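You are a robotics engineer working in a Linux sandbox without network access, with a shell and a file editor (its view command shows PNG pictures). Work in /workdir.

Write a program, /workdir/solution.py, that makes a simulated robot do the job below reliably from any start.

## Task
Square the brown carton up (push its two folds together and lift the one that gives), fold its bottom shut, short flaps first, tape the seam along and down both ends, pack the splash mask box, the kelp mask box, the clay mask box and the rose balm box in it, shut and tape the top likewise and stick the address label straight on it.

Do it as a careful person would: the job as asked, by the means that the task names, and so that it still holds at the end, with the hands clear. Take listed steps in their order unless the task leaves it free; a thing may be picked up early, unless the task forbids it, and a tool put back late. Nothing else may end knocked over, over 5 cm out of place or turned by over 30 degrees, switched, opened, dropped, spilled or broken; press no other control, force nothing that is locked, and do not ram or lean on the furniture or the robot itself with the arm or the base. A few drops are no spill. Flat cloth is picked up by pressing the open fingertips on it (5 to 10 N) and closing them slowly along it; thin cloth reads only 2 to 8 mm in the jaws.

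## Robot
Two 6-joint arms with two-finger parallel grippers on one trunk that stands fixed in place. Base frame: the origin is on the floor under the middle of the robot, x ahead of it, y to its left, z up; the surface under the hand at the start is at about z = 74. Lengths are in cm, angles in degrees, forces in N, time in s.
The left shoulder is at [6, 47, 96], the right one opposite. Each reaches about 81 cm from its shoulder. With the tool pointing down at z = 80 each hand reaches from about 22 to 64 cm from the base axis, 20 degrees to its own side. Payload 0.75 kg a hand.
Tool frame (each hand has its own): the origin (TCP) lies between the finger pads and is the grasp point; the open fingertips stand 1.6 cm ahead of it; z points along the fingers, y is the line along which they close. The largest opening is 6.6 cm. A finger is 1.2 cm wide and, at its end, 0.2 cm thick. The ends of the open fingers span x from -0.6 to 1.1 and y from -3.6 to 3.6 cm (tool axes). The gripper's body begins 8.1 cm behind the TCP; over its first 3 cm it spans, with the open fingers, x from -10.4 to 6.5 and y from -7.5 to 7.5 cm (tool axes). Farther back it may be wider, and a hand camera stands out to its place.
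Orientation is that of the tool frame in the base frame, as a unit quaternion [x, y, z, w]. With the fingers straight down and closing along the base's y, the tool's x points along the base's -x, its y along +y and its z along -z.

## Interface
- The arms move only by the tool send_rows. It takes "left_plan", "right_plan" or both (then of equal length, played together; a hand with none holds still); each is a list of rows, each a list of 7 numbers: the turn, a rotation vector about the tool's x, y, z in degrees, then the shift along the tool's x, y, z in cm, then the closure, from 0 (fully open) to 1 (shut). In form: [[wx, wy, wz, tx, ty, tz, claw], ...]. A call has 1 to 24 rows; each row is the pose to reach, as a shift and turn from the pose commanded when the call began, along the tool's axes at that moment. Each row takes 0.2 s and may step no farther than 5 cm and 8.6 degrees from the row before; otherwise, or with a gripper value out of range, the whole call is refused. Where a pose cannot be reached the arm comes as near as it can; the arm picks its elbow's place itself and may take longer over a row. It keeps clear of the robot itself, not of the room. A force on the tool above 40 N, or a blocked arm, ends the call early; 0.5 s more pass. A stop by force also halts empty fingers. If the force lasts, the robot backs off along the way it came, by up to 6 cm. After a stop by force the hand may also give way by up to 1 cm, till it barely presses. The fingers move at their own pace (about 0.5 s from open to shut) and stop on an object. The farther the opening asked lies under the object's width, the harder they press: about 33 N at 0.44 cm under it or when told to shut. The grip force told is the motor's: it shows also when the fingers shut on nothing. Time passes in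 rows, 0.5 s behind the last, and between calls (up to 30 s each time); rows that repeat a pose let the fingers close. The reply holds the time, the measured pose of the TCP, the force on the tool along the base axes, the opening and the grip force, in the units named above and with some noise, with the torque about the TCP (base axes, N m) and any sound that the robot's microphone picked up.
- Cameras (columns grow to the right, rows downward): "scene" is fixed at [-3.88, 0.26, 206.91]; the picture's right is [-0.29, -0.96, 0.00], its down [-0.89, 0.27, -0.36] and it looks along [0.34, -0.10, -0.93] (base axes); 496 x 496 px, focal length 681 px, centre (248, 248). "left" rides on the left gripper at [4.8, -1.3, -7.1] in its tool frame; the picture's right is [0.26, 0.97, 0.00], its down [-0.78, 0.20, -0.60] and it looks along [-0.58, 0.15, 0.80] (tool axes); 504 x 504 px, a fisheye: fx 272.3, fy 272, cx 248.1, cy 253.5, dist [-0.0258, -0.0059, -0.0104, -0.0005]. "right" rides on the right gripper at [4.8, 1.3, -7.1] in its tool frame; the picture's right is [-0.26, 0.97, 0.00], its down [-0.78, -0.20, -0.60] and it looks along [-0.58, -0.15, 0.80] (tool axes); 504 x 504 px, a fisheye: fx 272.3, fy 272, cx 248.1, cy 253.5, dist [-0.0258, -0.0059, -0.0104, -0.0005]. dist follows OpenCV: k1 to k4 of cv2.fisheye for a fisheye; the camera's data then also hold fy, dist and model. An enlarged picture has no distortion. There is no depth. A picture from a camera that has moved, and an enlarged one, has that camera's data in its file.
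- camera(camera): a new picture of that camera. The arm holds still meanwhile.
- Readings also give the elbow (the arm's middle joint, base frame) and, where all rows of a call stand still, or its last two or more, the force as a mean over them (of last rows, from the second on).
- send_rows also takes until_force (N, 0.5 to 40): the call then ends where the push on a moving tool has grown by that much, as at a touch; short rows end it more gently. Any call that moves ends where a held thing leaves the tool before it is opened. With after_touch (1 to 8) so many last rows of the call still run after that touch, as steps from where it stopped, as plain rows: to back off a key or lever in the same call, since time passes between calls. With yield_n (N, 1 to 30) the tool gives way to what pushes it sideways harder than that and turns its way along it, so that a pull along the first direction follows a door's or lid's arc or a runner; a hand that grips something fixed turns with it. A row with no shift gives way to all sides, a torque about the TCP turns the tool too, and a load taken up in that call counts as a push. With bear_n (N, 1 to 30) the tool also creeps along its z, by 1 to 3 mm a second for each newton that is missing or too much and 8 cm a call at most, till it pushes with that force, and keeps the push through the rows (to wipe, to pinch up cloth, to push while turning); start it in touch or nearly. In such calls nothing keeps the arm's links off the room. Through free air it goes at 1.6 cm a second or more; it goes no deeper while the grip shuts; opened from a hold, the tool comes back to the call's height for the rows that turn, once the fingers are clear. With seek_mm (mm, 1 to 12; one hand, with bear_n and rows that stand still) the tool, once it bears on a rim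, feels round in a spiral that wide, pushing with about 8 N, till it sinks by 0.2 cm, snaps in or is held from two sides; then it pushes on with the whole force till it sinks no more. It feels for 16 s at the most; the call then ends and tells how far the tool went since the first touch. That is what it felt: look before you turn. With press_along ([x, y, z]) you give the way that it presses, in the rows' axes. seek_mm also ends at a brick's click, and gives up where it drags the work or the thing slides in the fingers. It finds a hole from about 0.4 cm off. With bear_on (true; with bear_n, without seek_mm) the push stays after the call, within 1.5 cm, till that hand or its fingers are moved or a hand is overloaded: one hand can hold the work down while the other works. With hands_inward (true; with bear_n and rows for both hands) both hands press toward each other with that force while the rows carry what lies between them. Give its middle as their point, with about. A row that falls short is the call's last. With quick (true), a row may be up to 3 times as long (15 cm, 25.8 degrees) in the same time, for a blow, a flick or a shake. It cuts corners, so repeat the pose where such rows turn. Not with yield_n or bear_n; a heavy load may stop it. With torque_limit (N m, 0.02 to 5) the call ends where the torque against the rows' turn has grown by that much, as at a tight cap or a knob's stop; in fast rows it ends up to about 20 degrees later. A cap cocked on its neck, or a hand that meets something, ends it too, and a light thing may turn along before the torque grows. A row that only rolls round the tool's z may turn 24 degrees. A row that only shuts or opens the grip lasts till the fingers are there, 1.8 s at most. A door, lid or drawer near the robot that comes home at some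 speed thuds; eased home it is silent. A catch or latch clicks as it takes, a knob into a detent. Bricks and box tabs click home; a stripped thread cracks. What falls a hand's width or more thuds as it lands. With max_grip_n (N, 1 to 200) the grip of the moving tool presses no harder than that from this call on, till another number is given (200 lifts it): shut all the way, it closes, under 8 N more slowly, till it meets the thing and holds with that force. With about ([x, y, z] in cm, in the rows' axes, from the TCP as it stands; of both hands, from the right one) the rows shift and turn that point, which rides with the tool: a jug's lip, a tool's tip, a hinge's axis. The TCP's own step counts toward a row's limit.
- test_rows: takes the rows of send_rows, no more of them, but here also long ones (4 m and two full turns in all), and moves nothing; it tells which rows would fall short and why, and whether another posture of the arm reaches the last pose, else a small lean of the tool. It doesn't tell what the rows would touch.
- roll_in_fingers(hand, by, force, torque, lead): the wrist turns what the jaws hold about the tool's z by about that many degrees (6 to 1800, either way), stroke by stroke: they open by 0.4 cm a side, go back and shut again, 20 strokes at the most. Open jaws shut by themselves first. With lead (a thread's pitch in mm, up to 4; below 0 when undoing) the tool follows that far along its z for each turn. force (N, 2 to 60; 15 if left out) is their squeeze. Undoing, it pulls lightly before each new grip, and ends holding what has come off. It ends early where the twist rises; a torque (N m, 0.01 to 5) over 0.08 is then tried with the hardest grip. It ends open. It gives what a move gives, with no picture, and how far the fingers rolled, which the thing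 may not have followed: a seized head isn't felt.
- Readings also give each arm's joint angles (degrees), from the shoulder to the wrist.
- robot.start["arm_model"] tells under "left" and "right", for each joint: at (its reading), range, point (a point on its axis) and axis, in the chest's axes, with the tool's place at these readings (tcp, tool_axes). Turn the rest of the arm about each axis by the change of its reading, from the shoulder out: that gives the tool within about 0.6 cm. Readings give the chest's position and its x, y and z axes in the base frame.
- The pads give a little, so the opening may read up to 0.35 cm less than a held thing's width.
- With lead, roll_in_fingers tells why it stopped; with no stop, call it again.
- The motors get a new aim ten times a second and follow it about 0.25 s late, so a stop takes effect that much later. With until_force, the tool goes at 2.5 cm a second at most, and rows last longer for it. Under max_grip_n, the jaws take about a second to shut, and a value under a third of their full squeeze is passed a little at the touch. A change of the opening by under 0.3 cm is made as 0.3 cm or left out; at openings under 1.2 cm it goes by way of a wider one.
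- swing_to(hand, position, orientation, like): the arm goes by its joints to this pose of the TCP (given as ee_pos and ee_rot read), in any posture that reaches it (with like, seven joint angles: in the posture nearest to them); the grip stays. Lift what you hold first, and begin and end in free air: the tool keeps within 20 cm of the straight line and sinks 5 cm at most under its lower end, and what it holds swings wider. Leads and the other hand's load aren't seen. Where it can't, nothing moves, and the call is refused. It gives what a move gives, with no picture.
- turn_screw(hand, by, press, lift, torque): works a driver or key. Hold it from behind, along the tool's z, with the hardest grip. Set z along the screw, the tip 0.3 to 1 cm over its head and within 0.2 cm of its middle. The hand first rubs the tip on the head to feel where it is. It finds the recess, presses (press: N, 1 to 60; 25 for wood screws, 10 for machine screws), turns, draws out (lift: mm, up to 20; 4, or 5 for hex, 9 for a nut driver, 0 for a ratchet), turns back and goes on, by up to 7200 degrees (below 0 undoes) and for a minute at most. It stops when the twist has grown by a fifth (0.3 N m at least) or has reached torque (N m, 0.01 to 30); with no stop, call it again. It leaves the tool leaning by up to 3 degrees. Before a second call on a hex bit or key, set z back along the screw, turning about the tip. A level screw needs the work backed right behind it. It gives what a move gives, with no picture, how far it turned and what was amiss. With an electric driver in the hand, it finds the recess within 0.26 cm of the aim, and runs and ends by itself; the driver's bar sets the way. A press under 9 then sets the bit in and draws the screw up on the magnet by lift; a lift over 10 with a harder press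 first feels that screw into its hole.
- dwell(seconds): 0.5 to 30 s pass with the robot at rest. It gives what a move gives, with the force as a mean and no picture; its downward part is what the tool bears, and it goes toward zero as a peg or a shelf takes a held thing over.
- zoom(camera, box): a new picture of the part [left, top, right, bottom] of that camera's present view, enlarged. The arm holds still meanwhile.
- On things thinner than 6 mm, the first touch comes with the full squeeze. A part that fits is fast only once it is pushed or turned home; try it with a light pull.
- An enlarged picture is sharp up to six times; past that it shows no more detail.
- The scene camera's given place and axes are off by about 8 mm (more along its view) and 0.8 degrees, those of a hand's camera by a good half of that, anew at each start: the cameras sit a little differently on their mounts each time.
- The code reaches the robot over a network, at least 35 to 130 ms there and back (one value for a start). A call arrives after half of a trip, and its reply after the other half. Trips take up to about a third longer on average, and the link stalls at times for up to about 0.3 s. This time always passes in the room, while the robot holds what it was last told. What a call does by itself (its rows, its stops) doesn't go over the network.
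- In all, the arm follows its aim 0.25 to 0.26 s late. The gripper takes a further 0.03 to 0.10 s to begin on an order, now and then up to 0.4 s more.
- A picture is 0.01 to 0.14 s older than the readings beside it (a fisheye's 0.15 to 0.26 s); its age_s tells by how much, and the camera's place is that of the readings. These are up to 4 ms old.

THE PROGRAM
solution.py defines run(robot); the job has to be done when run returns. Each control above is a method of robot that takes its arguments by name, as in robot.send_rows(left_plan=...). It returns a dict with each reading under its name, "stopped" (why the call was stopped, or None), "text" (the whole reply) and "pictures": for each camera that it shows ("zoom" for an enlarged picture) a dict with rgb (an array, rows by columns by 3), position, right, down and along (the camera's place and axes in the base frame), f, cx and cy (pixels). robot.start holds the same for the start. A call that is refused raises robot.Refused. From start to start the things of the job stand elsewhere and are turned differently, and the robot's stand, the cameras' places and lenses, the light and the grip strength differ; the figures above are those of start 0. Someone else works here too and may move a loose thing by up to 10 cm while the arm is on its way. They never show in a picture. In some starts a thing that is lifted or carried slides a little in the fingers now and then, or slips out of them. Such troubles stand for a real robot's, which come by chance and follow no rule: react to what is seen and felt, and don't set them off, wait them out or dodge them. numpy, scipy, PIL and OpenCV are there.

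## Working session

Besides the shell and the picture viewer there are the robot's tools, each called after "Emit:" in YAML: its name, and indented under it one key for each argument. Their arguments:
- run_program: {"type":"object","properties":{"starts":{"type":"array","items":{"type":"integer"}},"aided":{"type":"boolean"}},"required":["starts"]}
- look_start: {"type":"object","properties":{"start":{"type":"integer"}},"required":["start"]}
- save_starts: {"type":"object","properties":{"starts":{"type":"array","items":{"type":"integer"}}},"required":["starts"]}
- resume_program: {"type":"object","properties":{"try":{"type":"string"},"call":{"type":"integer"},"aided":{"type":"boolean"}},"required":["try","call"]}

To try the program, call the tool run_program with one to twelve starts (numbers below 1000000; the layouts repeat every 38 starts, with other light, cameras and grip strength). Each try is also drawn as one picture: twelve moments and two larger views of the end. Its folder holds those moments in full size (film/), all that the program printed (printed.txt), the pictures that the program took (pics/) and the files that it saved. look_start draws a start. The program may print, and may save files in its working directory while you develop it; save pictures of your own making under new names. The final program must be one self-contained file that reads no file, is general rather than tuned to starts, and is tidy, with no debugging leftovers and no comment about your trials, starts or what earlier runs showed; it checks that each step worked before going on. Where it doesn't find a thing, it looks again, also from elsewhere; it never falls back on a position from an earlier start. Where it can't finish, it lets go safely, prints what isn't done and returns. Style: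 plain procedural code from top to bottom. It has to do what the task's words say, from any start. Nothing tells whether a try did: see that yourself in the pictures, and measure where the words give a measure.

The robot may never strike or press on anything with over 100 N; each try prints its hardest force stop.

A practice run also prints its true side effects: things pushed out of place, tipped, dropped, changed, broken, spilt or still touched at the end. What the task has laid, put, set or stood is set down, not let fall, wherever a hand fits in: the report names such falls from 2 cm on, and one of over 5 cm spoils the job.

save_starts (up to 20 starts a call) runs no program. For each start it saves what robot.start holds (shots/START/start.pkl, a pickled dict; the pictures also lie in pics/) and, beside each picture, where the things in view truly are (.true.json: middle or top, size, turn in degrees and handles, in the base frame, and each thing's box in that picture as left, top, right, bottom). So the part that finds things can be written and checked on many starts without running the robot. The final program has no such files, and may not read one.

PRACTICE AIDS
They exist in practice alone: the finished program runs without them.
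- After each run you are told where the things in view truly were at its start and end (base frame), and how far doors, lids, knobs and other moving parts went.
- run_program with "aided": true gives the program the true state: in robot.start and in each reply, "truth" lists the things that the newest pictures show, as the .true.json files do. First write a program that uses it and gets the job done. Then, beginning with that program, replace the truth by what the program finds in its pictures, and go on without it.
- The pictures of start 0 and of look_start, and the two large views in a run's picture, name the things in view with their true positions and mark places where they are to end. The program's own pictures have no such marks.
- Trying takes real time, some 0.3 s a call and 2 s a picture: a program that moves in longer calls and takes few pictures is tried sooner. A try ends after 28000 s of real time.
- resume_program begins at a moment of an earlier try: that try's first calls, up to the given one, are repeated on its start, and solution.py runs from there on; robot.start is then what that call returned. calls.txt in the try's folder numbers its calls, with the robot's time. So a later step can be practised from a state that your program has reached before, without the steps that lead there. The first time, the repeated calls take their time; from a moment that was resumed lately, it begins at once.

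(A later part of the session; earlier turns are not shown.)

View /workdir/view/a.png

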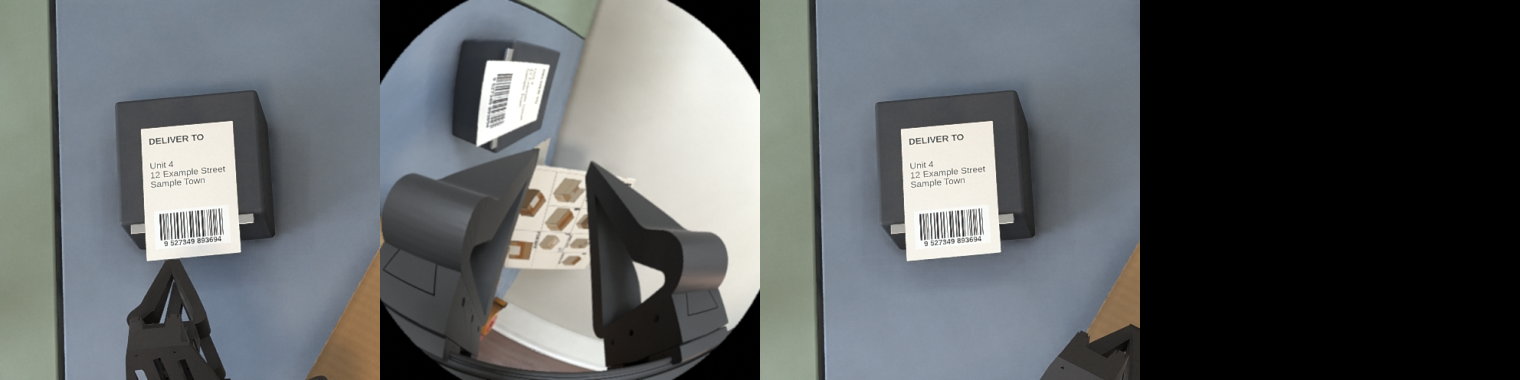

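```bash
cd /workdir; grep -h -A1 "^bears" runs/110_*/log.txt | grep -v "^--" | paste - - | sed 's/r\[.*C\[/ C[/; s/ r tip\[[^]]*\]//' | cut -c1-100; echo; awk '/^== 8/{f=1} f' runs/110_start19/log.txt | grep -E "r[0-9] \[|gun fit|heard|TROUBLE|find|  !" | head -42 | sed 's/ mine/ m/' | cut -c1-118
```

```text
bears t522.3 lag[ 0.3  -0.58 -0.84]  C[44.8, -10.0, 74.5]y-65t2 kw=87 lw=93 rw=93
bears t400.1 lag[ 0.22 -0.67 -0.69]  C[46.8, -3.9, 74.5]y-67t2 kw=86 lw=94 rw=94
bears t578.3 lag[-0.26 -0.69 -0.79]  C[42.1, -7.2, 74.5]y-104t2 kw=87 lw=93 rw=93
bears t410.2 lag[-0.27 -0.55 -0.79]  C[43.4, -16.2, 74.5]y-102t2 kw=85 lw=95 rw=95
bears t522.0 lag[ 0.43 -0.22  0.62]  C[44.2, 1.2, 78.8]y-72t22 kw=119 lw=61 rw=61
bears t747.5 lag[ 0.31 -0.71 -0.85]  C[39.0, 11.4, 74.5]y-68t2 kw=87 lw=93 rw=93
bears t881.2 lag[ 0.36 -0.6  -1.28]  C[34.2, 21.0, 74.2]y-74t0 kw=90 lw=90 rw=90
bears t1100.1 lag[ 0.4  -0.39  0.42]  C[31.5, 29.7, 74.2]y-92t0 kw=133 lw=47 rw=47
bears t1234.3 lag[ 0.01 -0.48 -0.8 ]  C[31.5, 30.8, 74.5]y-93t2 kw=87 lw=93 rw=93
bears t548.6 lag[ 0.17 -0.49 -0.76]  C[47.0, -18.0, 74.5]y-74t2 kw=87 lw=93 rw=93
bears t415.0 lag[-0.08 -0.4  -0.75]  C[40.6, -20.6, 74.5]y-81t2 kw=88 lw=92 rw=92
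bears t434.5 lag[-0.23 -0.7  -0.78]  C[41.9, -17.2, 74.5]y-89t2 kw=87 lw=93 rw=93

  gun fit [-0.33  4.32  0.23  0.25  0.09  0.4 ] 0.70
16.4 0.7 -5 r0 [16.2 -0.7  0.1] L-5 ax [2. 1.] m [16.1 -0.5 -0.6] F [ 3.  3. -4.] w 2.18 
12.4 0.7 -5 r0 [12.5 -0.1  1.2] L-4 ax [-1.  0.] m [12.1  0.   0.7] F [ 6.  3. -4.] w 2.19 
12.1 4.0 -5 r2 [12.6 -0.2  4.4] L-3 ax [-3.  0.] m [11.6 -0.1  4.1] F [ 5.  1. -7.] w 2.22 riprip
12.1 5.5 -5 r1 [11.7  0.3  6.5] L-3 ax [-0. -0.] m [10.8  0.4  6.2] F [ 3. -0. -2.] w 2.22 ipriprip
10.0 6.8 -5 r0 [10.2 -0.8  7.1] L-4 ax [-0.  1.] m [10.1 -0.6  6.5] F [1. 1. 0.] w 2.19 ipriprip
-2.0 6.8 -5 r3 [-2.8 -0.3  7. ] L-5 ax [-0.  0.] m [-2.8 -0.2  6.5] F [ 1.  3. -1.] w 2.18 ipriprip
  ! 1806.8 {'heard': 'snap, rip'}
  ! 1821.2 {'heard': 'rip, rip'}
-11.3 6.8 44 r4 [-11.8  -0.4   6.5] L46 ax [-0.  0.] m [-11.7  -0.    6.2] F [ 3. -2. -4.] w 2.18 rip, rip
-13.0 6.8 54 r0 [-12.8   0.1   7.4] L57 ax [0. 0.] m [-12.5   0.5   7.2] F [ 3. -3. -4.] w 2.18 rip, rip
-13.5 4.6 68 r0 [-13.    0.1   5.2] L72 ax [ 0. -0.] m [-12.9   0.6   5.1] F [ 3. -4. -4.] w 2.18 rip, rip
-12.4 4.6 68 r1 [-12.5  -0.4   4.4] L70 ax [-1. -0.] m [-11.9   0.2   5. ] F [-8.  3. -5.] w 2.2 , riprip
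-11.9 1.8 68 r2 [-12.5  -0.6   0.9] L67 ax [-2. -1.] m [-11.3   0.1   2.3] F [-6.  0. -2.] w 2.3 ipriprip
  ! 1837.6 {'heard': 'snap, rip'}
-11.9 1.0 68 r1 [-12.5  -0.9  -0.3] L66 ax [-2. -0.] m [-11.2  -0.1   1.5] F [-5. -2. -2.] w 2.32 nap, rip
  ! 1842.3 {'heard': 'snap'}
-19.4 12.0 24 r0 [-20.9  -0.3  11.1] L21 ax [-0.  0.] m [-18.7  -0.4  11.2] F [-1.  1. -5.] w 2.33  ripsnap
heard 3 4 ripripripripripripsnap, ripripriprip, ripripripripsnap, ripsnap
TROUBLE the tape broke on its way 1853.3
  gun fit [0.31 7.26 0.99 0.27 0.04 0.03] 0.64
16.4 0.7 -5 r0 [15.6 -0.7  0.3] L-7 ax [0. 1.] m [15.7 -0.5 -0.5] F [ 3.  4. -4.] w 2.17 
12.4 0.7 -5 r0 [12.7  0.1  1.4] L-5 ax [-2. -0.] m [12.3  0.1  0.8] F [ 6.  3. -4.] w 2.19 
12.3 4.0 -5 r2 [12.7 -0.1  4.7] L-4 ax [-0. -0.] m [12.  -0.1  4.2] F [ 5.  1. -7.] w 2.2 riprip
12.3 5.5 -5 r1 [11.9 -0.   6.5] L-4 ax [ 1. -0.] m [11.1  0.2  6.1] F [ 2.  1. -3.] w 2.2 ipriprip
10.0 6.8 -5 r0 [10.7 -0.8  7. ] L-4 ax [0. 1.] m [10.6 -0.5  6.4] F [2. 3. 1.] w 2.18 ipriprip
  ! 1982.1 {'heard': 'snap'}
-2.0 6.8 -5 r1 [-2.8 -0.2  7. ] L-5 ax [-2.  1.] m [-2.7 -0.2  6.4] F [0. 3. 0.] w 2.17 pripsnap
  ! 1998.2 {'heard': 'rip, rip'}
-11.3 6.8 44 r4 [-12.   -0.2   6.3] L45 ax [ 0. -0.] m [-11.6   0.1   6.1] F [ 2. -2. -4.] w 2.17 rip, rip
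-13.0 6.8 54 r0 [-12.8   0.3   7. ] L56 ax [ 0. -1.] m [-12.3   0.5   7.1] F [ 2. -3. -5.] w 2.17 rip, rip
-13.5 4.6 68 r0 [-13.1   0.3   5. ] L71 ax [ 0. -0.] m [-12.6   0.4   5.1] F [ 4. -2. -3.] w 2.17 rip, rip
-12.4 4.6 68 r1 [-12.4  -0.1   3.8] L68 ax [ 0. -0.] m [-11.5   0.2   4.9] F [-7.  1. -5.] w 2.21 , riprip
-11.5 1.8 68 r2 [-12.4  -0.2   0.4] L64 ax [-0.  0.] m [-10.8   0.2   2.3] F [-7. -1. -3.] w 2.3 ipriprip
  ! 2014.9 {'heard': 'snap, rip'}
-11.5 1.0 68 r1 [-12.3  -0.3  -0.5] L65 ax [-0.  0.] m [-10.8   0.1   1.4] F [-7. -1. -2.] w 2.31 nap, rip
  ! 2019.5 {'heard': 'snap'}
-19.4 12.0 24 r0 [-21.   -0.3  11.3] L20 ax [-1. -0.] m [-18.7  -0.3  11.4] F [ 1. -1. -5.] w 2.29  ripsnap
heard 1 4 ripripripripsnapripriprip, ripripripripsnap, ripsnap
TROUBLE the tape broke on its way 2031.2
  ! 2121.8 {'stopped': 'stopped in row 23 (right hand): the held thing left the tool; the commanded pose is now the me
TROUBLE the gun slipped out of the fingers 2121.8
```

```bash
cd /workdir; wc -l src/*.py; ls runs | tail -14; cat dev/g.sh; cat dev/at.sh
```

```text
   388 src/a_motion.py
   299 src/b_vision.py
   131 src/c_fit.py
   305 src/d_things.py
   156 src/e_boxes.py
   242 src/f_carton.py
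    82 src/g_flaps.py
   102 src/h_over.py
   231 src/i_tape.py
   116 src/j_pack.py
   108 src/k_label.py
   214 src/l_plan.py
  2374 total
104_start0
105_start24
106_start0
107_start13
108_start13
109_start13
110_start10
110_start13
110_start19
110_start28
110_start33
110_start36
110_start4
110_start5
#!/bin/bash
# g.sh RUN FROM_REGEX N : log lines from the first match
cd /workdir; sed 's/np.float64//g; s/  */ /g; s/\[ /[/g; s/ \]/]/g; s/\(rip \?\)\{2,\}/rip+/g' runs/$1/log.txt | awk -v p="$2" '$0~p{f=1} f' | head -${3:-60} | cut -c1-${4:-190}
#!/bin/bash
# at.sh RUN : call numbers of the saved states
cd /workdir/runs/$1; grep SAVED printed.txt | while read a n t; do echo $n $t call $(awk -v t=$t '{for(i=1;i<=NF;i++) if($i+0==t && i>1){c=$1}} END{print c}' calls.txt); done
```

```bash
cd /workdir; cat src/i_tape.py
```

```text
# ---------------------------------------------------------------- the tape gun

HANDLE, HANDLE_END, HANDLE_SIZE, GUN_WEIGHT = vec(-8.6, -2.7, -0.7), vec(-16.3, -2.7, 0), 2.2, 4
WALL_WAY, TOP_WAY = END + ROLLER_RADIUS - 0.2, TOP + ROLLER_RADIUS - 0.2  # where the roller's axle goes


def gun_grip(x, around=()):
    """The right hand's pose on the handle of the gun that lies at x, as slanted as the wrist allows."""
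    for slant, skew in product(range(30, -1, -3), (0, 3, -3, 6, -6)):
        pose = attach(on_table('gun', x), (HANDLE, about_z(skew) @ about_y(-slant) @ tool(-Z, X)))
        if leeway('right', [shifted(pose, 16 * Z), pose]) > 0.5 and gap_between(hand_parts(pose, 6.6), around) > 0:
            return pose
    raise Failed('the tape gun is out of reach')


def held_gun(change=np.zeros(6)):
    """The gun's pose in the right hand, turned about the handle and shifted by that change."""
    place, axes = attach(pose_of('right'), invert(S.hold['right']))
    turned = axes @ turn(change[:3])
    return place + axes @ (HANDLE + change[3:]) - turned @ HANDLE, turned


def hold_gun(frame):
    S.hold['right'], S.carrying['right'] = attach(invert(frame), pose_of('right')), 'gun'
    place, axes = invert(S.hold['right'])
    S.load['right'], S.point['right'] = placed(GUN, place, axes), place + axes @ ROLLER


def take_gun():
    """Lifts the gun by its handle; its head then droops. False if it had moved or was missed."""
    park('left')
    grip('right', 0)
    if not approach('gun', 'right', shifted(gun_grip(S.spot['gun'], others('gun')), 3 * Z)):
        return False
    pose = gun_grip(S.spot['gun'], others('gun'))
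    travel('right', shifted(pose, 6 * Z))
    settle('right')
    go({'right': pose}, step=1.5)
    grip('right', 1)
    status('right', 'gripped') #dev
    if not holds('right', HANDLE_SIZE):
        grip('right', 0)
        shift('right', 10 * Z)
        return False
    hold_gun(on_table('gun', S.spot['gun']))
    S.home = S.home if S.home is not None else S.spot['gun']
    del S.parts['gun']
    move({'right': shifted(pose, 16 * Z)}, step=2, pushes={'right': GUN_WEIGHT * Z})
    hold_gun(held_gun(vec(0, 44 - np.degrees(np.arccos(-S.hold['right'][1][2, 2])), 0, 0, 0, 0)))
    return True


def turn_gun():
    """Turns over a gun that has fallen on its other side: it hangs by the end of its handle and is laid down anew."""
    park('left')
    grip('right', 0)
    place, axes = on_table('gun', S.spot['gun'])
    ways = [[leaning('right', place + axes @ HANDLE_END + (up - 2) * Z, tool(-Z, side * axes[:, 0]), 1.5) for up in (0, 8, 33)]
            for side in (1, -1)]
    place, axes = on_table('gun', S.home)
    for way, side in zip(ways, (1, -1)):
        way += [leaning('right', place + axes @ (HANDLE_END + vec(along, 0, up - 2)), axes @ about_y(-30) @ tool(-Z, -side * X), 1.5)
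                for along, up in ((24, 33), (22, 26), (14, 21), (6, 12), (2, 5), (0, 0.5))]
    way = max(ways, key=lambda way: min(leeway('right', way[:3]), leeway('right', way[3:])))
    first = approach('gun', 'right', way[0])
    if first:
        go({'right': first}, step=1.5)
        grip('right', 1)
        if holds('right', HANDLE_SIZE):
            S.hold['right'], S.carrying['right'] = (np.zeros(3), np.eye(3)), 'gun'
            S.load['right'] = rigid(drum(0, 0, 7, (0, 29)))
            del S.parts['gun']
            move({'right': way[2]}, step=2.5, pushes={'right': GUN_WEIGHT * Z})
            travel('right', way[3])
            move({'right': way[4:]}, step=2, pushes={'right': 0 * Z})
            S.spot['gun'] = S.home
        let_go('right')
        shift('right', 10 * Z)
        seek('gun')


def fetch_gun():
    for _ in range(4):
        if on_table('gun', S.spot['gun'])[1][2, 2] < 0:
            turn_gun()
        elif take_gun():
            return
    raise Failed('the fingers miss the tape gun')


def see_gun():
    """Measures how the gun sits in the hand."""
    views = glance(held_gun()[0], 22, *HANDS)
    x, support = max((fit(lambda x: placed(GUN, *held_gun(x)), (0, droop, 0, 0, 0, 0), (3, 4, 3, 0.4, 0.1, 0.3),
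                          views, others()) for droop in range(-15, 16, 5)), key=lambda result: result[1])
    log('  gun fit', x, '%.2f' % support) #dev
    if support < 0.3:
        raise Failed('the tape gun does not sit in the hand as it should')
    hold_gun(held_gun(x))


def return_gun():
    """Lays the gun back where it was, head first."""
    park('left')
    pose = gun_grip(S.home)
    travel('right', shifted(pose, 14 * Z))
    go({'right': shifted(pose, 8 * Z)})
    move({'right': pose}, step=1.2, hold=1, pushes={'right': 0 * Z})
    let_go('right')
    note('gun', S.home)
    shift('right', 10 * Z, step=2.5)
    confirm('gun', glance(on_table('gun', S.home)[0], 22, 'right'))
    if norm(S.spot['gun'][:2] - S.home[:2]) < 3 and abs(wrap(S.spot['gun'][2] - S.home[2])) < 15:
        S.home = None


def gun_frame(frame, spot, lean):
    """The gun's pose with its roller at a spot of the carton; it leans forward by `lean`."""
    axes = frame[1] @ about_y(-lean) @ np.column_stack([-Z, X, -Y])
    return frame[0] + frame[1] @ spot - axes @ ROLLER, axes


def holding_pose(frame, height=0.0):
    """The left hand's open fingertips on both long flaps."""
    return by_tip(frame[0] + frame[1] @ vec(-6.5, 0, TOP + 0.5 + height), frame[1] @ tool(0.6 * X - Z, -X))


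def steadying_pose(frame, height=0.0):
    """The left hand's shut fingertips on the far long flap, beside the tape."""
    return by_tip(frame[0] + frame[1] @ vec(-3, 5.6, TOP + 0.5 + height), frame[1] @ tool(vec(0.4, -1.05, -1), Y))


def hold_flaps(frame):
    go({'left': holding_pose(frame, 5.5)})
    work({'left': [holding_pose(frame, height) for height in (4.5, 3.5, 2.5, 1.5, 0.7, 0)]}, 16)
    move({'left': holding_pose(frame)}, hold=2, pushes={'left': -16 * Z})
    status('left', 'holding'); tell() #dev
    if lag('left')[2] < -0.9:
        raise Failed('the long flaps do not shut')


def roll(frame, *steps):
    """Takes the roller through points of the seam's plane, each with the gun's lean, a push along the
    carton and one down. Returns how often the tape was heard to run off the roll."""
    before = S.heard.count('rip')
    for x, z, lean, along, down in steps:
        S.side = np.clip(S.side + 2 * lag('right') @ frame[1][:, 1], -3, 3)
        if not move({'right': attach(gun_frame(frame, vec(x, 0, z), lean), S.hold['right'])}, step=0.8, angle=4,
                    pushes={'right': frame[1] @ vec(along, S.side, GUN_WEIGHT - down)}) or norm(lag('right')) > 3.5:
            raise Failed('the tape gun caught on something')
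    h = S.heard; where('%.1f %.1f %d r%d' % (x, z, lean, h.count('rip') - before)); S.heard = h #dev
    return S.heard.count('rip') - before


def roll_on_wall(frame, end, heights, lean):
    """Presses the roller on the far (1) or near (-1) wall and rolls it through these heights, harder
    if no tape runs off. Returns where along the carton it went: the gun gives in the grip."""
    x = end * WALL_WAY
    for push in -end * vec(4, 5.5, 7):
        roll(frame, (x + 0.7 * end, heights[0], lean, 0, 0), *[(x, heights[0], lean, push, 0)] * 2)
        pressed = x - end * np.clip(end * lag('right') @ frame[1][:, 0], 0, 1.2)
        if roll(frame, *((pressed, z, lean, push, 0) for z in heights[:-1])):
            roll(frame, (pressed, heights[-1], lean, push, 0))
            return pressed
        roll(frame, (x + end, heights[-2], lean, 0, 0))
    raise Failed('the tape does not stick to the end of the carton')


def lay_tape(frame):
    """One strip up the far end, along the seam and down the near end, where it is cut."""
    S.side, S.heard = 0, ''
    roll(frame, (WALL_WAY + 4, 0.7, -5, 0, 0))
    settle('right')
    x = roll_on_wall(frame, 1, (0.7, 2.2, 4, 5.5), -5)
    roll(frame, (x, 6.5, -5, -3, 0), (12.4, 8.5, -5, 0, 0), (10, 8.5, -5, 0, 0), (10, TOP_WAY, -5, 0, 8))
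    first = roll(frame, *((x, TOP_WAY, -5, -2, 8) for x in (8, 5, 2, -2)))
    ease('left')
    shift('left', 5 * Z - 3 * frame[1][:, 0])
    grip('left', 1)
    move({'left': [steadying_pose(frame, 8), steadying_pose(frame, 1.5)]})
    move({'left': steadying_pose(frame)}, step=0.5, hold=2, pushes={'left': -14 * Z})
    second = roll(frame, (-4.5, TOP_WAY, 0, -1, 8), (-7, TOP_WAY, 10, -1, 7), (-9, TOP_WAY, 25, -1, 6),
                  (-10.5, TOP_WAY, 40, -1, 6), (-11.3, TOP_WAY, 44, -2, 3))
    roll(frame, (-13, 6.8, 54, -1, 0))
    for x in (-13.5, -14.2, -14.9, -15.6):
        roll(frame, (x, 4.6, 68, -1, 0))
        if lag('right')[2] > -0.6:
            break
    x = roll_on_wall(frame, -1, (4.6, 3.2, 1.8, 1), 68)
    whole = min(first, second) >= 2 and 'snap' not in S.heard
    roll(frame, *((x, 1, lean, 2.5, 0) for lean in (50, 36, 24)),
         (-WALL_WAY - 3, 1, 24, 0, 0), (-WALL_WAY - 7, 3, 24, 0, 0), (-WALL_WAY - 7, 12, 24, 0, 0))
    ease('left')
    shift('left', 8 * Z)
    log('heard', first, second, S.heard) #dev
    if not whole:
        raise Failed('the tape broke on its way')


STRIP = block((-10, 10), (-2.4, 2.4), (TOP - 0.02, TOP))


def tape_seam():
    """Holds the long flaps shut, tapes them, puts the gun back and looks at the strip."""
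    if S.stance not in S.taped:
        slide_carton(S.taping)
        fetch_gun()
        frame = carton_frame()
        travel('right', attach(gun_frame(frame, vec(END + 8, 0, TOP + 4), -10), S.hold['right']))
        grip('left', 0)
        travel('left', holding_pose(frame, 8))
        hold_flaps(frame)
        note_carton(S.spot['carton'], S.stance, S.corner, SHUT)
        see_gun()
        lay_tape(frame)
        S.taped.add(S.stance)
        return_gun()
    for _ in range(2):
        if S.home is not None:
            fetch_gun()
            return_gun()
    note_carton(S.spot['carton'], S.stance, S.corner, SHUT)
    views = see_carton()
    x, support = max((fit(lambda x: [(STRIP, *attach(carton_frame(), (x[0] * Y, about_z(x[1]))))], (side, 0), (0.5, 2), views)
                      for side in (0, 1, -1)), key=lambda result: result[1])
    log('strip', x, '%.2f' % support) #dev
    if support < 0.3 or abs(x[0]) > 1.6:
        S.taped.remove(S.stance)
        raise Failed('the tape does not lie along the seam')
```

```bash
cd /workdir; cat src/a_motion.py
```

```text
"""Sets a flat carton up, tapes its bottom, packs four boxes, tapes its top and labels it.

Lengths are in cm, angles in degrees, forces in N. All places are true places in the base frame:
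the joints' zero errors and the cameras' mounts are measured first and allowed for from then on.
"""
from itertools import compress, permutations, product
from types import SimpleNamespace

import cv2
import numpy as np
from scipy.sparse import coo_matrix
from scipy.sparse.csgraph import connected_components
from scipy.linalg import block_diag
from scipy.spatial import ConvexHull
from scipy.spatial.transform import Rotation

X, Y, Z = np.eye(3)
TABLE = 74.0
SIDE = {'left': 1, 'right': -1}
HANDS = tuple(SIDE)
OTHER = {'left': 'right', 'right': 'left'}
S = SimpleNamespace()  # what the program knows at the moment


class Failed(Exception):
    """A step that can't be finished."""


class Slipped(Failed):
    """A thing has slipped out of the fingers."""


# ---------------------------------------------------------------- geometry

def vec(*values):
    return np.array(values, float)


def norm(v):
    return float(np.linalg.norm(v))


def unit(v):
    return v / np.linalg.norm(v, axis=-1, keepdims=True)


def sin(angle):
    return np.sin(np.radians(angle))


def cos(angle):
    return np.cos(np.radians(angle))


def wrap(angle, period=360):
    return (angle + period / 2) % period - period / 2


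def heading(yaw):
    return vec(cos(yaw), sin(yaw), 0)


def yaw_of(v):
    return float(np.degrees(np.arctan2(v[1], v[0])))


def turn(rotvec):
    return Rotation.from_rotvec(rotvec, degrees=True).as_matrix()


def rotvec(matrix):
    return Rotation.from_matrix(matrix).as_rotvec(degrees=True)


def about_x(angle):
    c, s = cos(angle), sin(angle)
    return np.array([[1, 0, 0], [0, c, -s], [0, s, c]])


def about_y(angle):
    c, s = cos(angle), sin(angle)
    return np.array([[c, 0, s], [0, 1, 0], [-s, 0, c]])


def about_z(angle):
    c, s = cos(angle), sin(angle)
    return np.array([[c, -s, 0], [s, c, 0], [0, 0, 1]])


def tool(along, x):
    """The tool's axes with the fingers pointing `along` and the camera's side toward `x`."""
    z = unit(along)
    y = unit(np.cross(z, x))
    return np.column_stack([np.cross(y, z), y, z])


def jaws(along, y):
    """The tool's axes with the fingers pointing `along` and closing along `y`."""
    return tool(along, np.cross(y, along))


def by_tip(tip, axes):
    """The tool's pose that puts the middle of the fingertips at `tip`."""
    return tip - axes @ TIP, axes


def attach(frame, pose):
    return frame[0] + frame[1] @ pose[0], frame[1] @ pose[1]


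def invert(pose):
    return -pose[1].T @ pose[0], pose[1].T


# ---------------------------------------------------------------- the arms

TIP = vec(0.25, 0, 1.6)
UPPER, FORE, WRIST = vec(5.95, 0, 30), 30.0, 20.0
REACH = norm(UPPER) + FORE
LIMITS = np.array([[-175, 175], [-104, 70], [2, 178], [-175, 175], [12, 126], [-175, 175]])
FRICTION = vec(0.33, 0.68, 0.52, 0.25, 0.25, 0.35)  # how far each joint trails its aim
STIFFNESS = vec(1.4, 5.4, 4.5, 0.68, 1.6, 0.4)  # N m a degree


def shoulder(hand):
    return vec(6, 47 * SIDE[hand], 96)


def chain(hand, q):
    """The tool's pose, the joints' axes and a point on each axis."""
    s, base = -SIDE[hand], shoulder(hand)
    r1 = about_z(s * q[0])
    elbow = base + r1 @ about_y(q[1]) @ UPPER
    r3 = r1 @ about_y(q[1] + q[2])
    wrist = elbow + r3[:, 2] * FORE
    r4 = r3 @ about_z(s * q[3])
    axes = r4 @ about_y(q[4]) @ about_z(s * q[5])
    return ((wrist + axes[:, 2] * WRIST, axes),
            np.array([s * Z, r1[:, 1], r1[:, 1], s * r3[:, 2], r4[:, 1], s * axes[:, 2]]),
            np.array([base, base, elbow, wrist, wrist, wrist]))


def forward(hand, q):
    return chain(hand, q)[0]


def slack(hand, pose):
    """How much farther the arm could stretch at this pose."""
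    return REACH - norm(pose[0] - WRIST * pose[1][:, 2] - shoulder(hand))


def inverse(hand, pose):
    """The joint angles, with the wrist bent the usual way; an arm that falls short is stretched."""
    s, upper = -SIDE[hand], norm(UPPER)
    w = pose[0] - WRIST * pose[1][:, 2] - shoulder(hand)
    d = min(norm(w), REACH - 0.5)
    crank = np.arctan2(UPPER[0], UPPER[2])
    q2 = np.arctan2(norm(w[:2]), w[2]) - np.arccos((upper ** 2 + d * d - FORE ** 2) / (2 * upper * d))
    q3 = np.arccos((d * d - upper ** 2 - FORE ** 2) / (2 * upper * FORE))
    m = (about_z(yaw_of(w)) @ about_y(np.degrees(q2 + q3))).T @ pose[1]
    return np.degrees([s * np.arctan2(w[1], w[0]), q2 - crank, q3 + crank, s * np.arctan2(m[1, 2], m[0, 2]),
                       np.arccos(np.clip(m[2, 2], -1, 1)), s * np.arctan2(m[2, 1], -m[2, 0])])


def leeway(hand, poses):
    """How far the arm keeps from its limits on the way through these poses; 5 degrees count as 1 cm."""
    path = poses[:1] + [p for a, b in zip(poses, poses[1:]) for p in between(a, b, count_steps(a, b, 12, 25))]
    q = np.array([inverse(hand, pose) for pose in path])
    if np.abs(np.diff(q, axis=0)).max(initial=0) > 100:
        return -10
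    return min((q - LIMITS[:, 0]).min() / 5, (LIMITS[:, 1] - q).min() / 5, *(slack(hand, pose) for pose in path))


def leaning(hand, tip, axes, spare=2.5, most=25):
    """The pose with the fingertips at `tip`, leant toward the shoulder as far as the reach asks for."""
    pivot = unit(np.cross(axes[:, 2], tip - shoulder(hand)))
    for angle in range(most + 1):
        pose = by_tip(tip, turn(angle * pivot) @ axes)
        if slack(hand, pose) > spare:
            break
    return pose


def levers(hand, q):
    """How the hand's working point shifts (m) for a radian of each joint."""
    (place, axes), joint_axes, points = chain(hand, q)
    return np.cross(joint_axes, place + axes @ S.point[hand] - points) / 100


def read_joints(hand, reply):
    return np.delete(np.array(reply[hand + '_joint angles'], float), 2)


def read_pose(hand, reply):
    return vec(*reply[hand + '_ee_pos']), Rotation.from_quat(reply[hand + '_ee_rot']).as_matrix()


def true_pose(hand, reply, zero):
    """Where the tool is, given the joints' zero errors."""
    q = read_joints(hand, reply)
    (p, axes), (p0, axes0), (p1, axes1) = read_pose(hand, reply), forward(hand, q), forward(hand, q + zero)
    return p + p1 - p0, axes1 @ axes0.T @ axes


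def joints(hand):
    return read_joints(hand, S.reply) + S.zero[hand]


def pose_of(hand):
    return true_pose(hand, S.reply, S.zero[hand])


def tip_of(hand):
    place, axes = pose_of(hand)
    return place + axes @ TIP


def lag(hand):
    """How far the hand's working point is from its aim."""
    place, axes = pose_of(hand)
    return S.aim[hand][0] - place + (S.aim[hand][1] - axes) @ S.point[hand]


def width(hand):
    return S.reply[hand + '_width']


def take(reply):
    S.reply = reply
    S.heard += reply.get('heard') or ''


def begin(robot):
    S.robot, S.reply, S.heard = robot, robot.start, ''
    S.zero = {hand: np.zeros(6) for hand in HANDS}
    S.mount = {camera: np.zeros(6) for camera in HANDS + ('scene',)}
    S.claw, S.point = {hand: 0.0 for hand in HANDS}, {hand: TIP for hand in HANDS}
    S.load, S.hold, S.packed, S.carrying, S.home = {hand: [] for hand in HANDS}, {}, [], {}, None
    S.table, S.shape, S.spot, S.parts, S.stuck, S.taped = TABLE, dict(SHAPES), {}, {}, [], set()
    S.aim, S.order, S.lead, S.push, S.nudge, S.peeled = {}, {}, {}, {}, 0.0, False
    for hand in HANDS:
        forget(hand)


def forget(hand):
    """Takes the hand's present pose for its aim."""
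    S.aim[hand], S.order[hand] = pose_of(hand), read_pose(hand, S.reply)
    S.lead[hand], S.push[hand] = np.zeros(6), np.zeros(3)


def order_for(hand, q, lead, push):
    """The pose to command so that the soft joints come to q while the working point gives that push."""
    return forward(hand, q - S.zero[hand] + lead + levers(hand, q) @ push / STIFFNESS)


def between(a, b, n):
    swing = rotvec(b[1] @ a[1].T)
    return [(a[0] + (b[0] - a[0]) * k / n, turn(swing * k / n) @ a[1]) for k in range(1, n + 1)]


def count_steps(a, b, step, angle):
    return max(1, int(np.ceil(max(norm(b[0] - a[0]) / step, norm(rotvec(b[1] @ a[1].T)) / angle) - 1e-6)))


def send(paths, claws=None, pushes=None, **options):
    """Plays a list of poses for each hand together; pushes are eased in. False if it was stopped."""
    n = max(len(path) for path in paths.values())
    S.claw.update(claws or {})
    rows = {hand: [] for hand in paths}
    last = {hand: (inverse(hand, S.aim[hand]), S.order[hand]) for hand in paths}
    for k in range(n):
        now = {}
        for hand, path in paths.items():
            q = inverse(hand, path[min(k, len(path) - 1)])
            S.lead[hand] = np.clip(S.lead[hand] + 3 * (q - last[hand][0]), -FRICTION, FRICTION)
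            if pushes and hand in pushes:
                S.push[hand] = S.push[hand] + (pushes[hand] - S.push[hand]) / (n - k)
            now[hand] = q, order_for(hand, q, S.lead[hand], S.push[hand])
        parts = max(count_steps(last[hand][1], now[hand][1], 4.9, 8.5) for hand in paths)
        for hand in paths:
            rows[hand] += between(last[hand][1], now[hand][1], parts)
        last = now
    for first in range(0, len(next(iter(rows.values()))), 24):
        plans, batch = {}, {hand: rows[hand][first:first + 24] for hand in paths}
        for hand in paths:
            place, axes = S.order[hand]
            plans[hand + '_plan'] = [[*rotvec(axes.T @ a).tolist(), *(axes.T @ (p - place)).tolist(),
                                      float(S.claw[hand])] for p, a in batch[hand]]
        take(S.robot.send_rows(**plans, **options))
        S.order.update({hand: batch[hand][-1] for hand in paths})
        stopped = S.reply['stopped'] or any('out of reach' in key for key in S.reply)
        for hand in HANDS if stopped else ():
            forget(hand)
        for hand, name in S.carrying.items():
            if width(hand) < 1 or 'left the tool' in str(stopped):
                raise Slipped(f'the {name} slipped out of the fingers')
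        if stopped:
            return False
    S.aim.update({hand: path[-1] for hand, path in paths.items()})
    return True


def move(goals, step=4.0, angle=7.0, hold=0, **options):
    """Moves the hands together on straight lines; each goal is a pose or a list of poses."""
    goals = {hand: goal if isinstance(goal, list) else [goal] for hand, goal in goals.items()}
    paths = {hand: [S.aim[hand]] for hand in goals}
    for poses in zip(*goals.values()):
        n = max(count_steps(path[-1], pose, step, angle) for path, pose in zip(paths.values(), poses))
        for path, pose in zip(paths.values(), poses):
            path += between(path[-1], pose, n)
    return send({hand: path[1:] + path[-1:] * hold for hand, path in paths.items()}, **options)


def shifted(pose, by):
    return pose[0] + by, pose[1]


def shift(hand, by, **options):
    return move({hand: shifted(S.aim[hand], by)}, **options)


def grip(hand, claw):
    send({hand: [S.aim[hand]]}, {hand: claw})


def dwell(seconds):
    take(S.robot.dwell(seconds=seconds))


def settle(*hands, within=0.15, tries=3):
    """Takes up the lag of hands that stand in free air."""
    for _ in range(tries):
        off = [hand for hand in hands if norm(lag(hand)) > within
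               or norm(rotvec(S.aim[hand][1] @ pose_of(hand)[1].T)) > 0.8]
        if not off:
            return
        for hand in off:
            q = inverse(hand, pose_of(hand))
            S.order[hand] = order_for(hand, q, S.lead[hand], S.push[hand])
            rest = inverse(hand, S.aim[hand]) - q
            S.lead[hand] = np.where(np.abs(rest) > 0.08, FRICTION * np.sign(rest), S.lead[hand])
        send({hand: [S.aim[hand]] for hand in off})


def go(goals, **options):
    """Moves through free air and ends on the spot."""
    if not move(goals, **options):
        raise Failed('a hand met something on its way')
    settle(*goals)


def needed_push(hand, most):
    """The push that would take up the hand's lag."""
    arm = levers(hand, joints(hand))
    give = 100 * arm.T @ np.diag(np.radians(1 / STIFFNESS)) @ arm
    push = S.push[hand] + 0.8 * np.linalg.solve(give + 0.08 * np.eye(3), lag(hand))
    return push * min(1, most / (norm(push) + 1e-9))


def work(goals, most, step=1.0, angle=5.0):
    """Follows lists of poses against a load, with the push that it takes but `most` at the most."""
    for poses in zip(*goals.values()):
        if not move(dict(zip(goals, poses)), step, angle, pushes={h: needed_push(h, most) for h in goals}):
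            return False
    return True


def ease(*hands):
    """Takes the push off."""
    send({hand: [S.aim[hand]] * 2 for hand in hands}, pushes={hand: np.zeros(3) for hand in hands})


def joint_path(hand, postures):
    """The poses on the way from the hand's aim through these postures, straight in the joints."""
    path, a = [], inverse(hand, S.aim[hand])
    for b in postures:
        n, part = 0, None
        while not part or any(count_steps(p, q, 4.2, 7.5) > 1 for p, q in zip(part, part[1:])):
            n += 1 + n // 4
            part = [forward(hand, a + (b - a) * k / n) for k in range(n + 1)]
        path, a = path + part[1:], b
    return path


def swing(postures):
    """Goes through free air by the joints; each hand has a list of postures."""
    if not send({hand: joint_path(hand, own) for hand, own in postures.items()}):
        raise Failed('a hand met something on its way')
```

```bash
cd /workdir; cat runs/110_start13/printed.txt | cut -c1-200 | head -60; grep -n "heard\|strip" runs/110_*/log.txt | cut -c1-330 | sed 's/\(rip \?\)\{2,\}/rip+/g'
```

```text
SAVED s0 193.2
SAVED s1 199.2
Trouble: the splash mask box slipped out of the fingers.
SAVED s2 445.0
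SAVED s3 674.6
SAVED s4 842.8
SAVED s5 957.2
Trouble: the kelp mask box slipped out of the fingers.
SAVED s6 1319.7
SAVED s7 1500.1
Trouble: the tape does not stick to the end of the carton.
Trouble: the tape broke on its way.
Trouble: the tape broke on its way.
Trouble: the gun slipped out of the fingers.
SAVED s8 2435.2
SAVED s9 2516.9
The carton is packed, taped and labelled.
runs/110_start10/log.txt:118:  ! 978.8 {'heard': 'snap'}
runs/110_start10/log.txt:120:heard 4 4 rip+snap
runs/110_start10/log.txt:124:strip [-0.01  0.5 ] 0.46
runs/110_start10/log.txt:237:  ! 1990.0 {'heard': 'snap, rip'}
runs/110_start10/log.txt:238:  ! 1991.8 {'heard': 'snap'}
runs/110_start10/log.txt:240:heard 4 4 rip+snap, ripsnap
runs/110_start10/log.txt:244:strip [-0.01  0.21] 0.51
runs/110_start13/log.txt:97:  ! 757.6 {'heard': 'rip, rip'}
runs/110_start13/log.txt:104:  ! 779.3 {'heard': 'snap'}
runs/110_start13/log.txt:106:heard 4 4 rip+, rip+snap
runs/110_start13/log.txt:110:strip [0.03 0.04] 0.49
runs/110_start13/log.txt:151:  ! 1129.1 {'stopped': 'stopped in row 6 (left hand): the held thing left the tool; the commanded pose is now the measured one', 'heard': 'thud'}
runs/110_start13/log.txt:226:  ! 1701.2 {'heard': 'snap'}
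runs/110_start13/log.txt:253:  ! 1906.2 {'heard': 'snap, rip'}
runs/110_start13/log.txt:255:  ! 1910.8 {'heard': 'snap'}
runs/110_start13/log.txt:257:heard 4 4 rip+snap, ripsnap
runs/110_start13/log.txt:275:  ! 2068.4 {'heard': 'snap'}
runs/110_start13/log.txt:283:  ! 2094.0 {'heard': 'snap'}
runs/110_start13/log.txt:285:heard 1 2 rip+snaprip+snap
runs/110_start13/log.txt:310:  ! 2280.7 {'heard': 'snap'}
runs/110_start13/log.txt:312:heard 4 4 rip+snap
runs/110_start13/log.txt:313:  ! 2307.4 {'stopped': 'stopped in row 15 (right hand): the held thing left the tool; the commanded pose is now the measured one', 'heard': 'thud'}
runs/110_start13/log.txt:325:strip [-0.01  0.  ] 0.52
runs/110_start19/log.txt:121:  ! 1009.2 {'heard': 'snap'}
runs/110_start19/log.txt:123:heard 4 4 rip+snap
runs/110_start19/log.txt:127:strip [0.06 0.36] 0.54
runs/110_start19/log.txt:216:  ! 1806.8 {'heard': 'snap, rip'}
runs/110_start19/log.txt:217:  ! 1821.2 {'heard': 'rip, rip'}
runs/110_start19/log.txt:223:  ! 1837.6 {'heard': 'snap, rip'}
runs/110_start19/log.txt:225:  ! 1842.3 {'heard': 'snap'}
runs/110_start19/log.txt:227:heard 3 4 rip+snap, rip+, rip+snap, ripsnap
runs/110_start19/log.txt:244:  ! 1982.1 {'heard': 'snap'}
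runs/110_start19/log.txt:246:  ! 1998.2 {'heard': 'rip, rip'}
runs/110_start19/log.txt:252:  ! 2014.9 {'heard': 'snap, rip'}
runs/110_start19/log.txt:254:  ! 2019.5 {'heard': 'snap'}
runs/110_start19/log.txt:256:heard 1 4 rip+snaprip+, rip+snap, ripsnap
runs/110_start28/log.txt:89:  ! 766.4 {'heard': 'rip, rip'}
runs/110_start28/log.txt:96:  ! 785.2 {'heard': 'snap'}
runs/110_start28/log.txt:98:heard 4 4 rip+, rip+snap
runs/110_start28/log.txt:102:strip [0.01 0.01] 0.55
runs/110_start28/log.txt:197:  ! 1591.9 {'heard': 'snap, rip, snap, rip'}
runs/110_start28/log.txt:198:  ! 1593.9 {'heard': 'snap'}
runs/110_start28/log.txt:200:heard 4 4 rip+snap, rip, snap, ripsnap
runs/110_start28/log.txt:204:strip [-0.02  0.02] 0.60
runs/110_start36/log.txt:131:  ! 933.2 {'heard': 'snap'}
runs/110_start36/log.txt:133:heard 4 4 rip+snap
runs/110_start36/log.txt:137:strip [-0.04  0.09] 0.52
runs/110_start36/log.txt:226:  ! 1722.7 {'heard': 'rip, rip'}
runs/110_start36/log.txt:233:  ! 1740.9 {'heard': 'snap, rip'}
runs/110_start36/log.txt:234:  ! 1742.9 {'heard': 'snap'}
runs/110_start36/log.txt:236:heard 4 4 rip+, rip+snap, ripsnap
runs/110_start36/log.txt:240:strip [-0.01  0.13] 0.54
runs/110_start4/log.txt:114:  ! 855.0 {'heard': 'snap'}
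runs/110_start4/log.txt:116:heard 4 4 rip+snap
runs/110_start4/log.txt:120:strip [0.14 0.6 ] 0.52
runs/110_start4/log.txt:215:  ! 1619.1 {'heard': 'snap'}
runs/110_start4/log.txt:217:heard 4 4 rip+snap
runs/110_start4/log.txt:221:strip [0.03 0.09] 0.57
runs/110_start5/log.txt:104:  ! 837.3 {'heard': 'snap'}
runs/110_start5/log.txt:106:heard 4 4 rip+snap
runs/110_start5/log.txt:110:strip [0.03 0.56] 0.49
```

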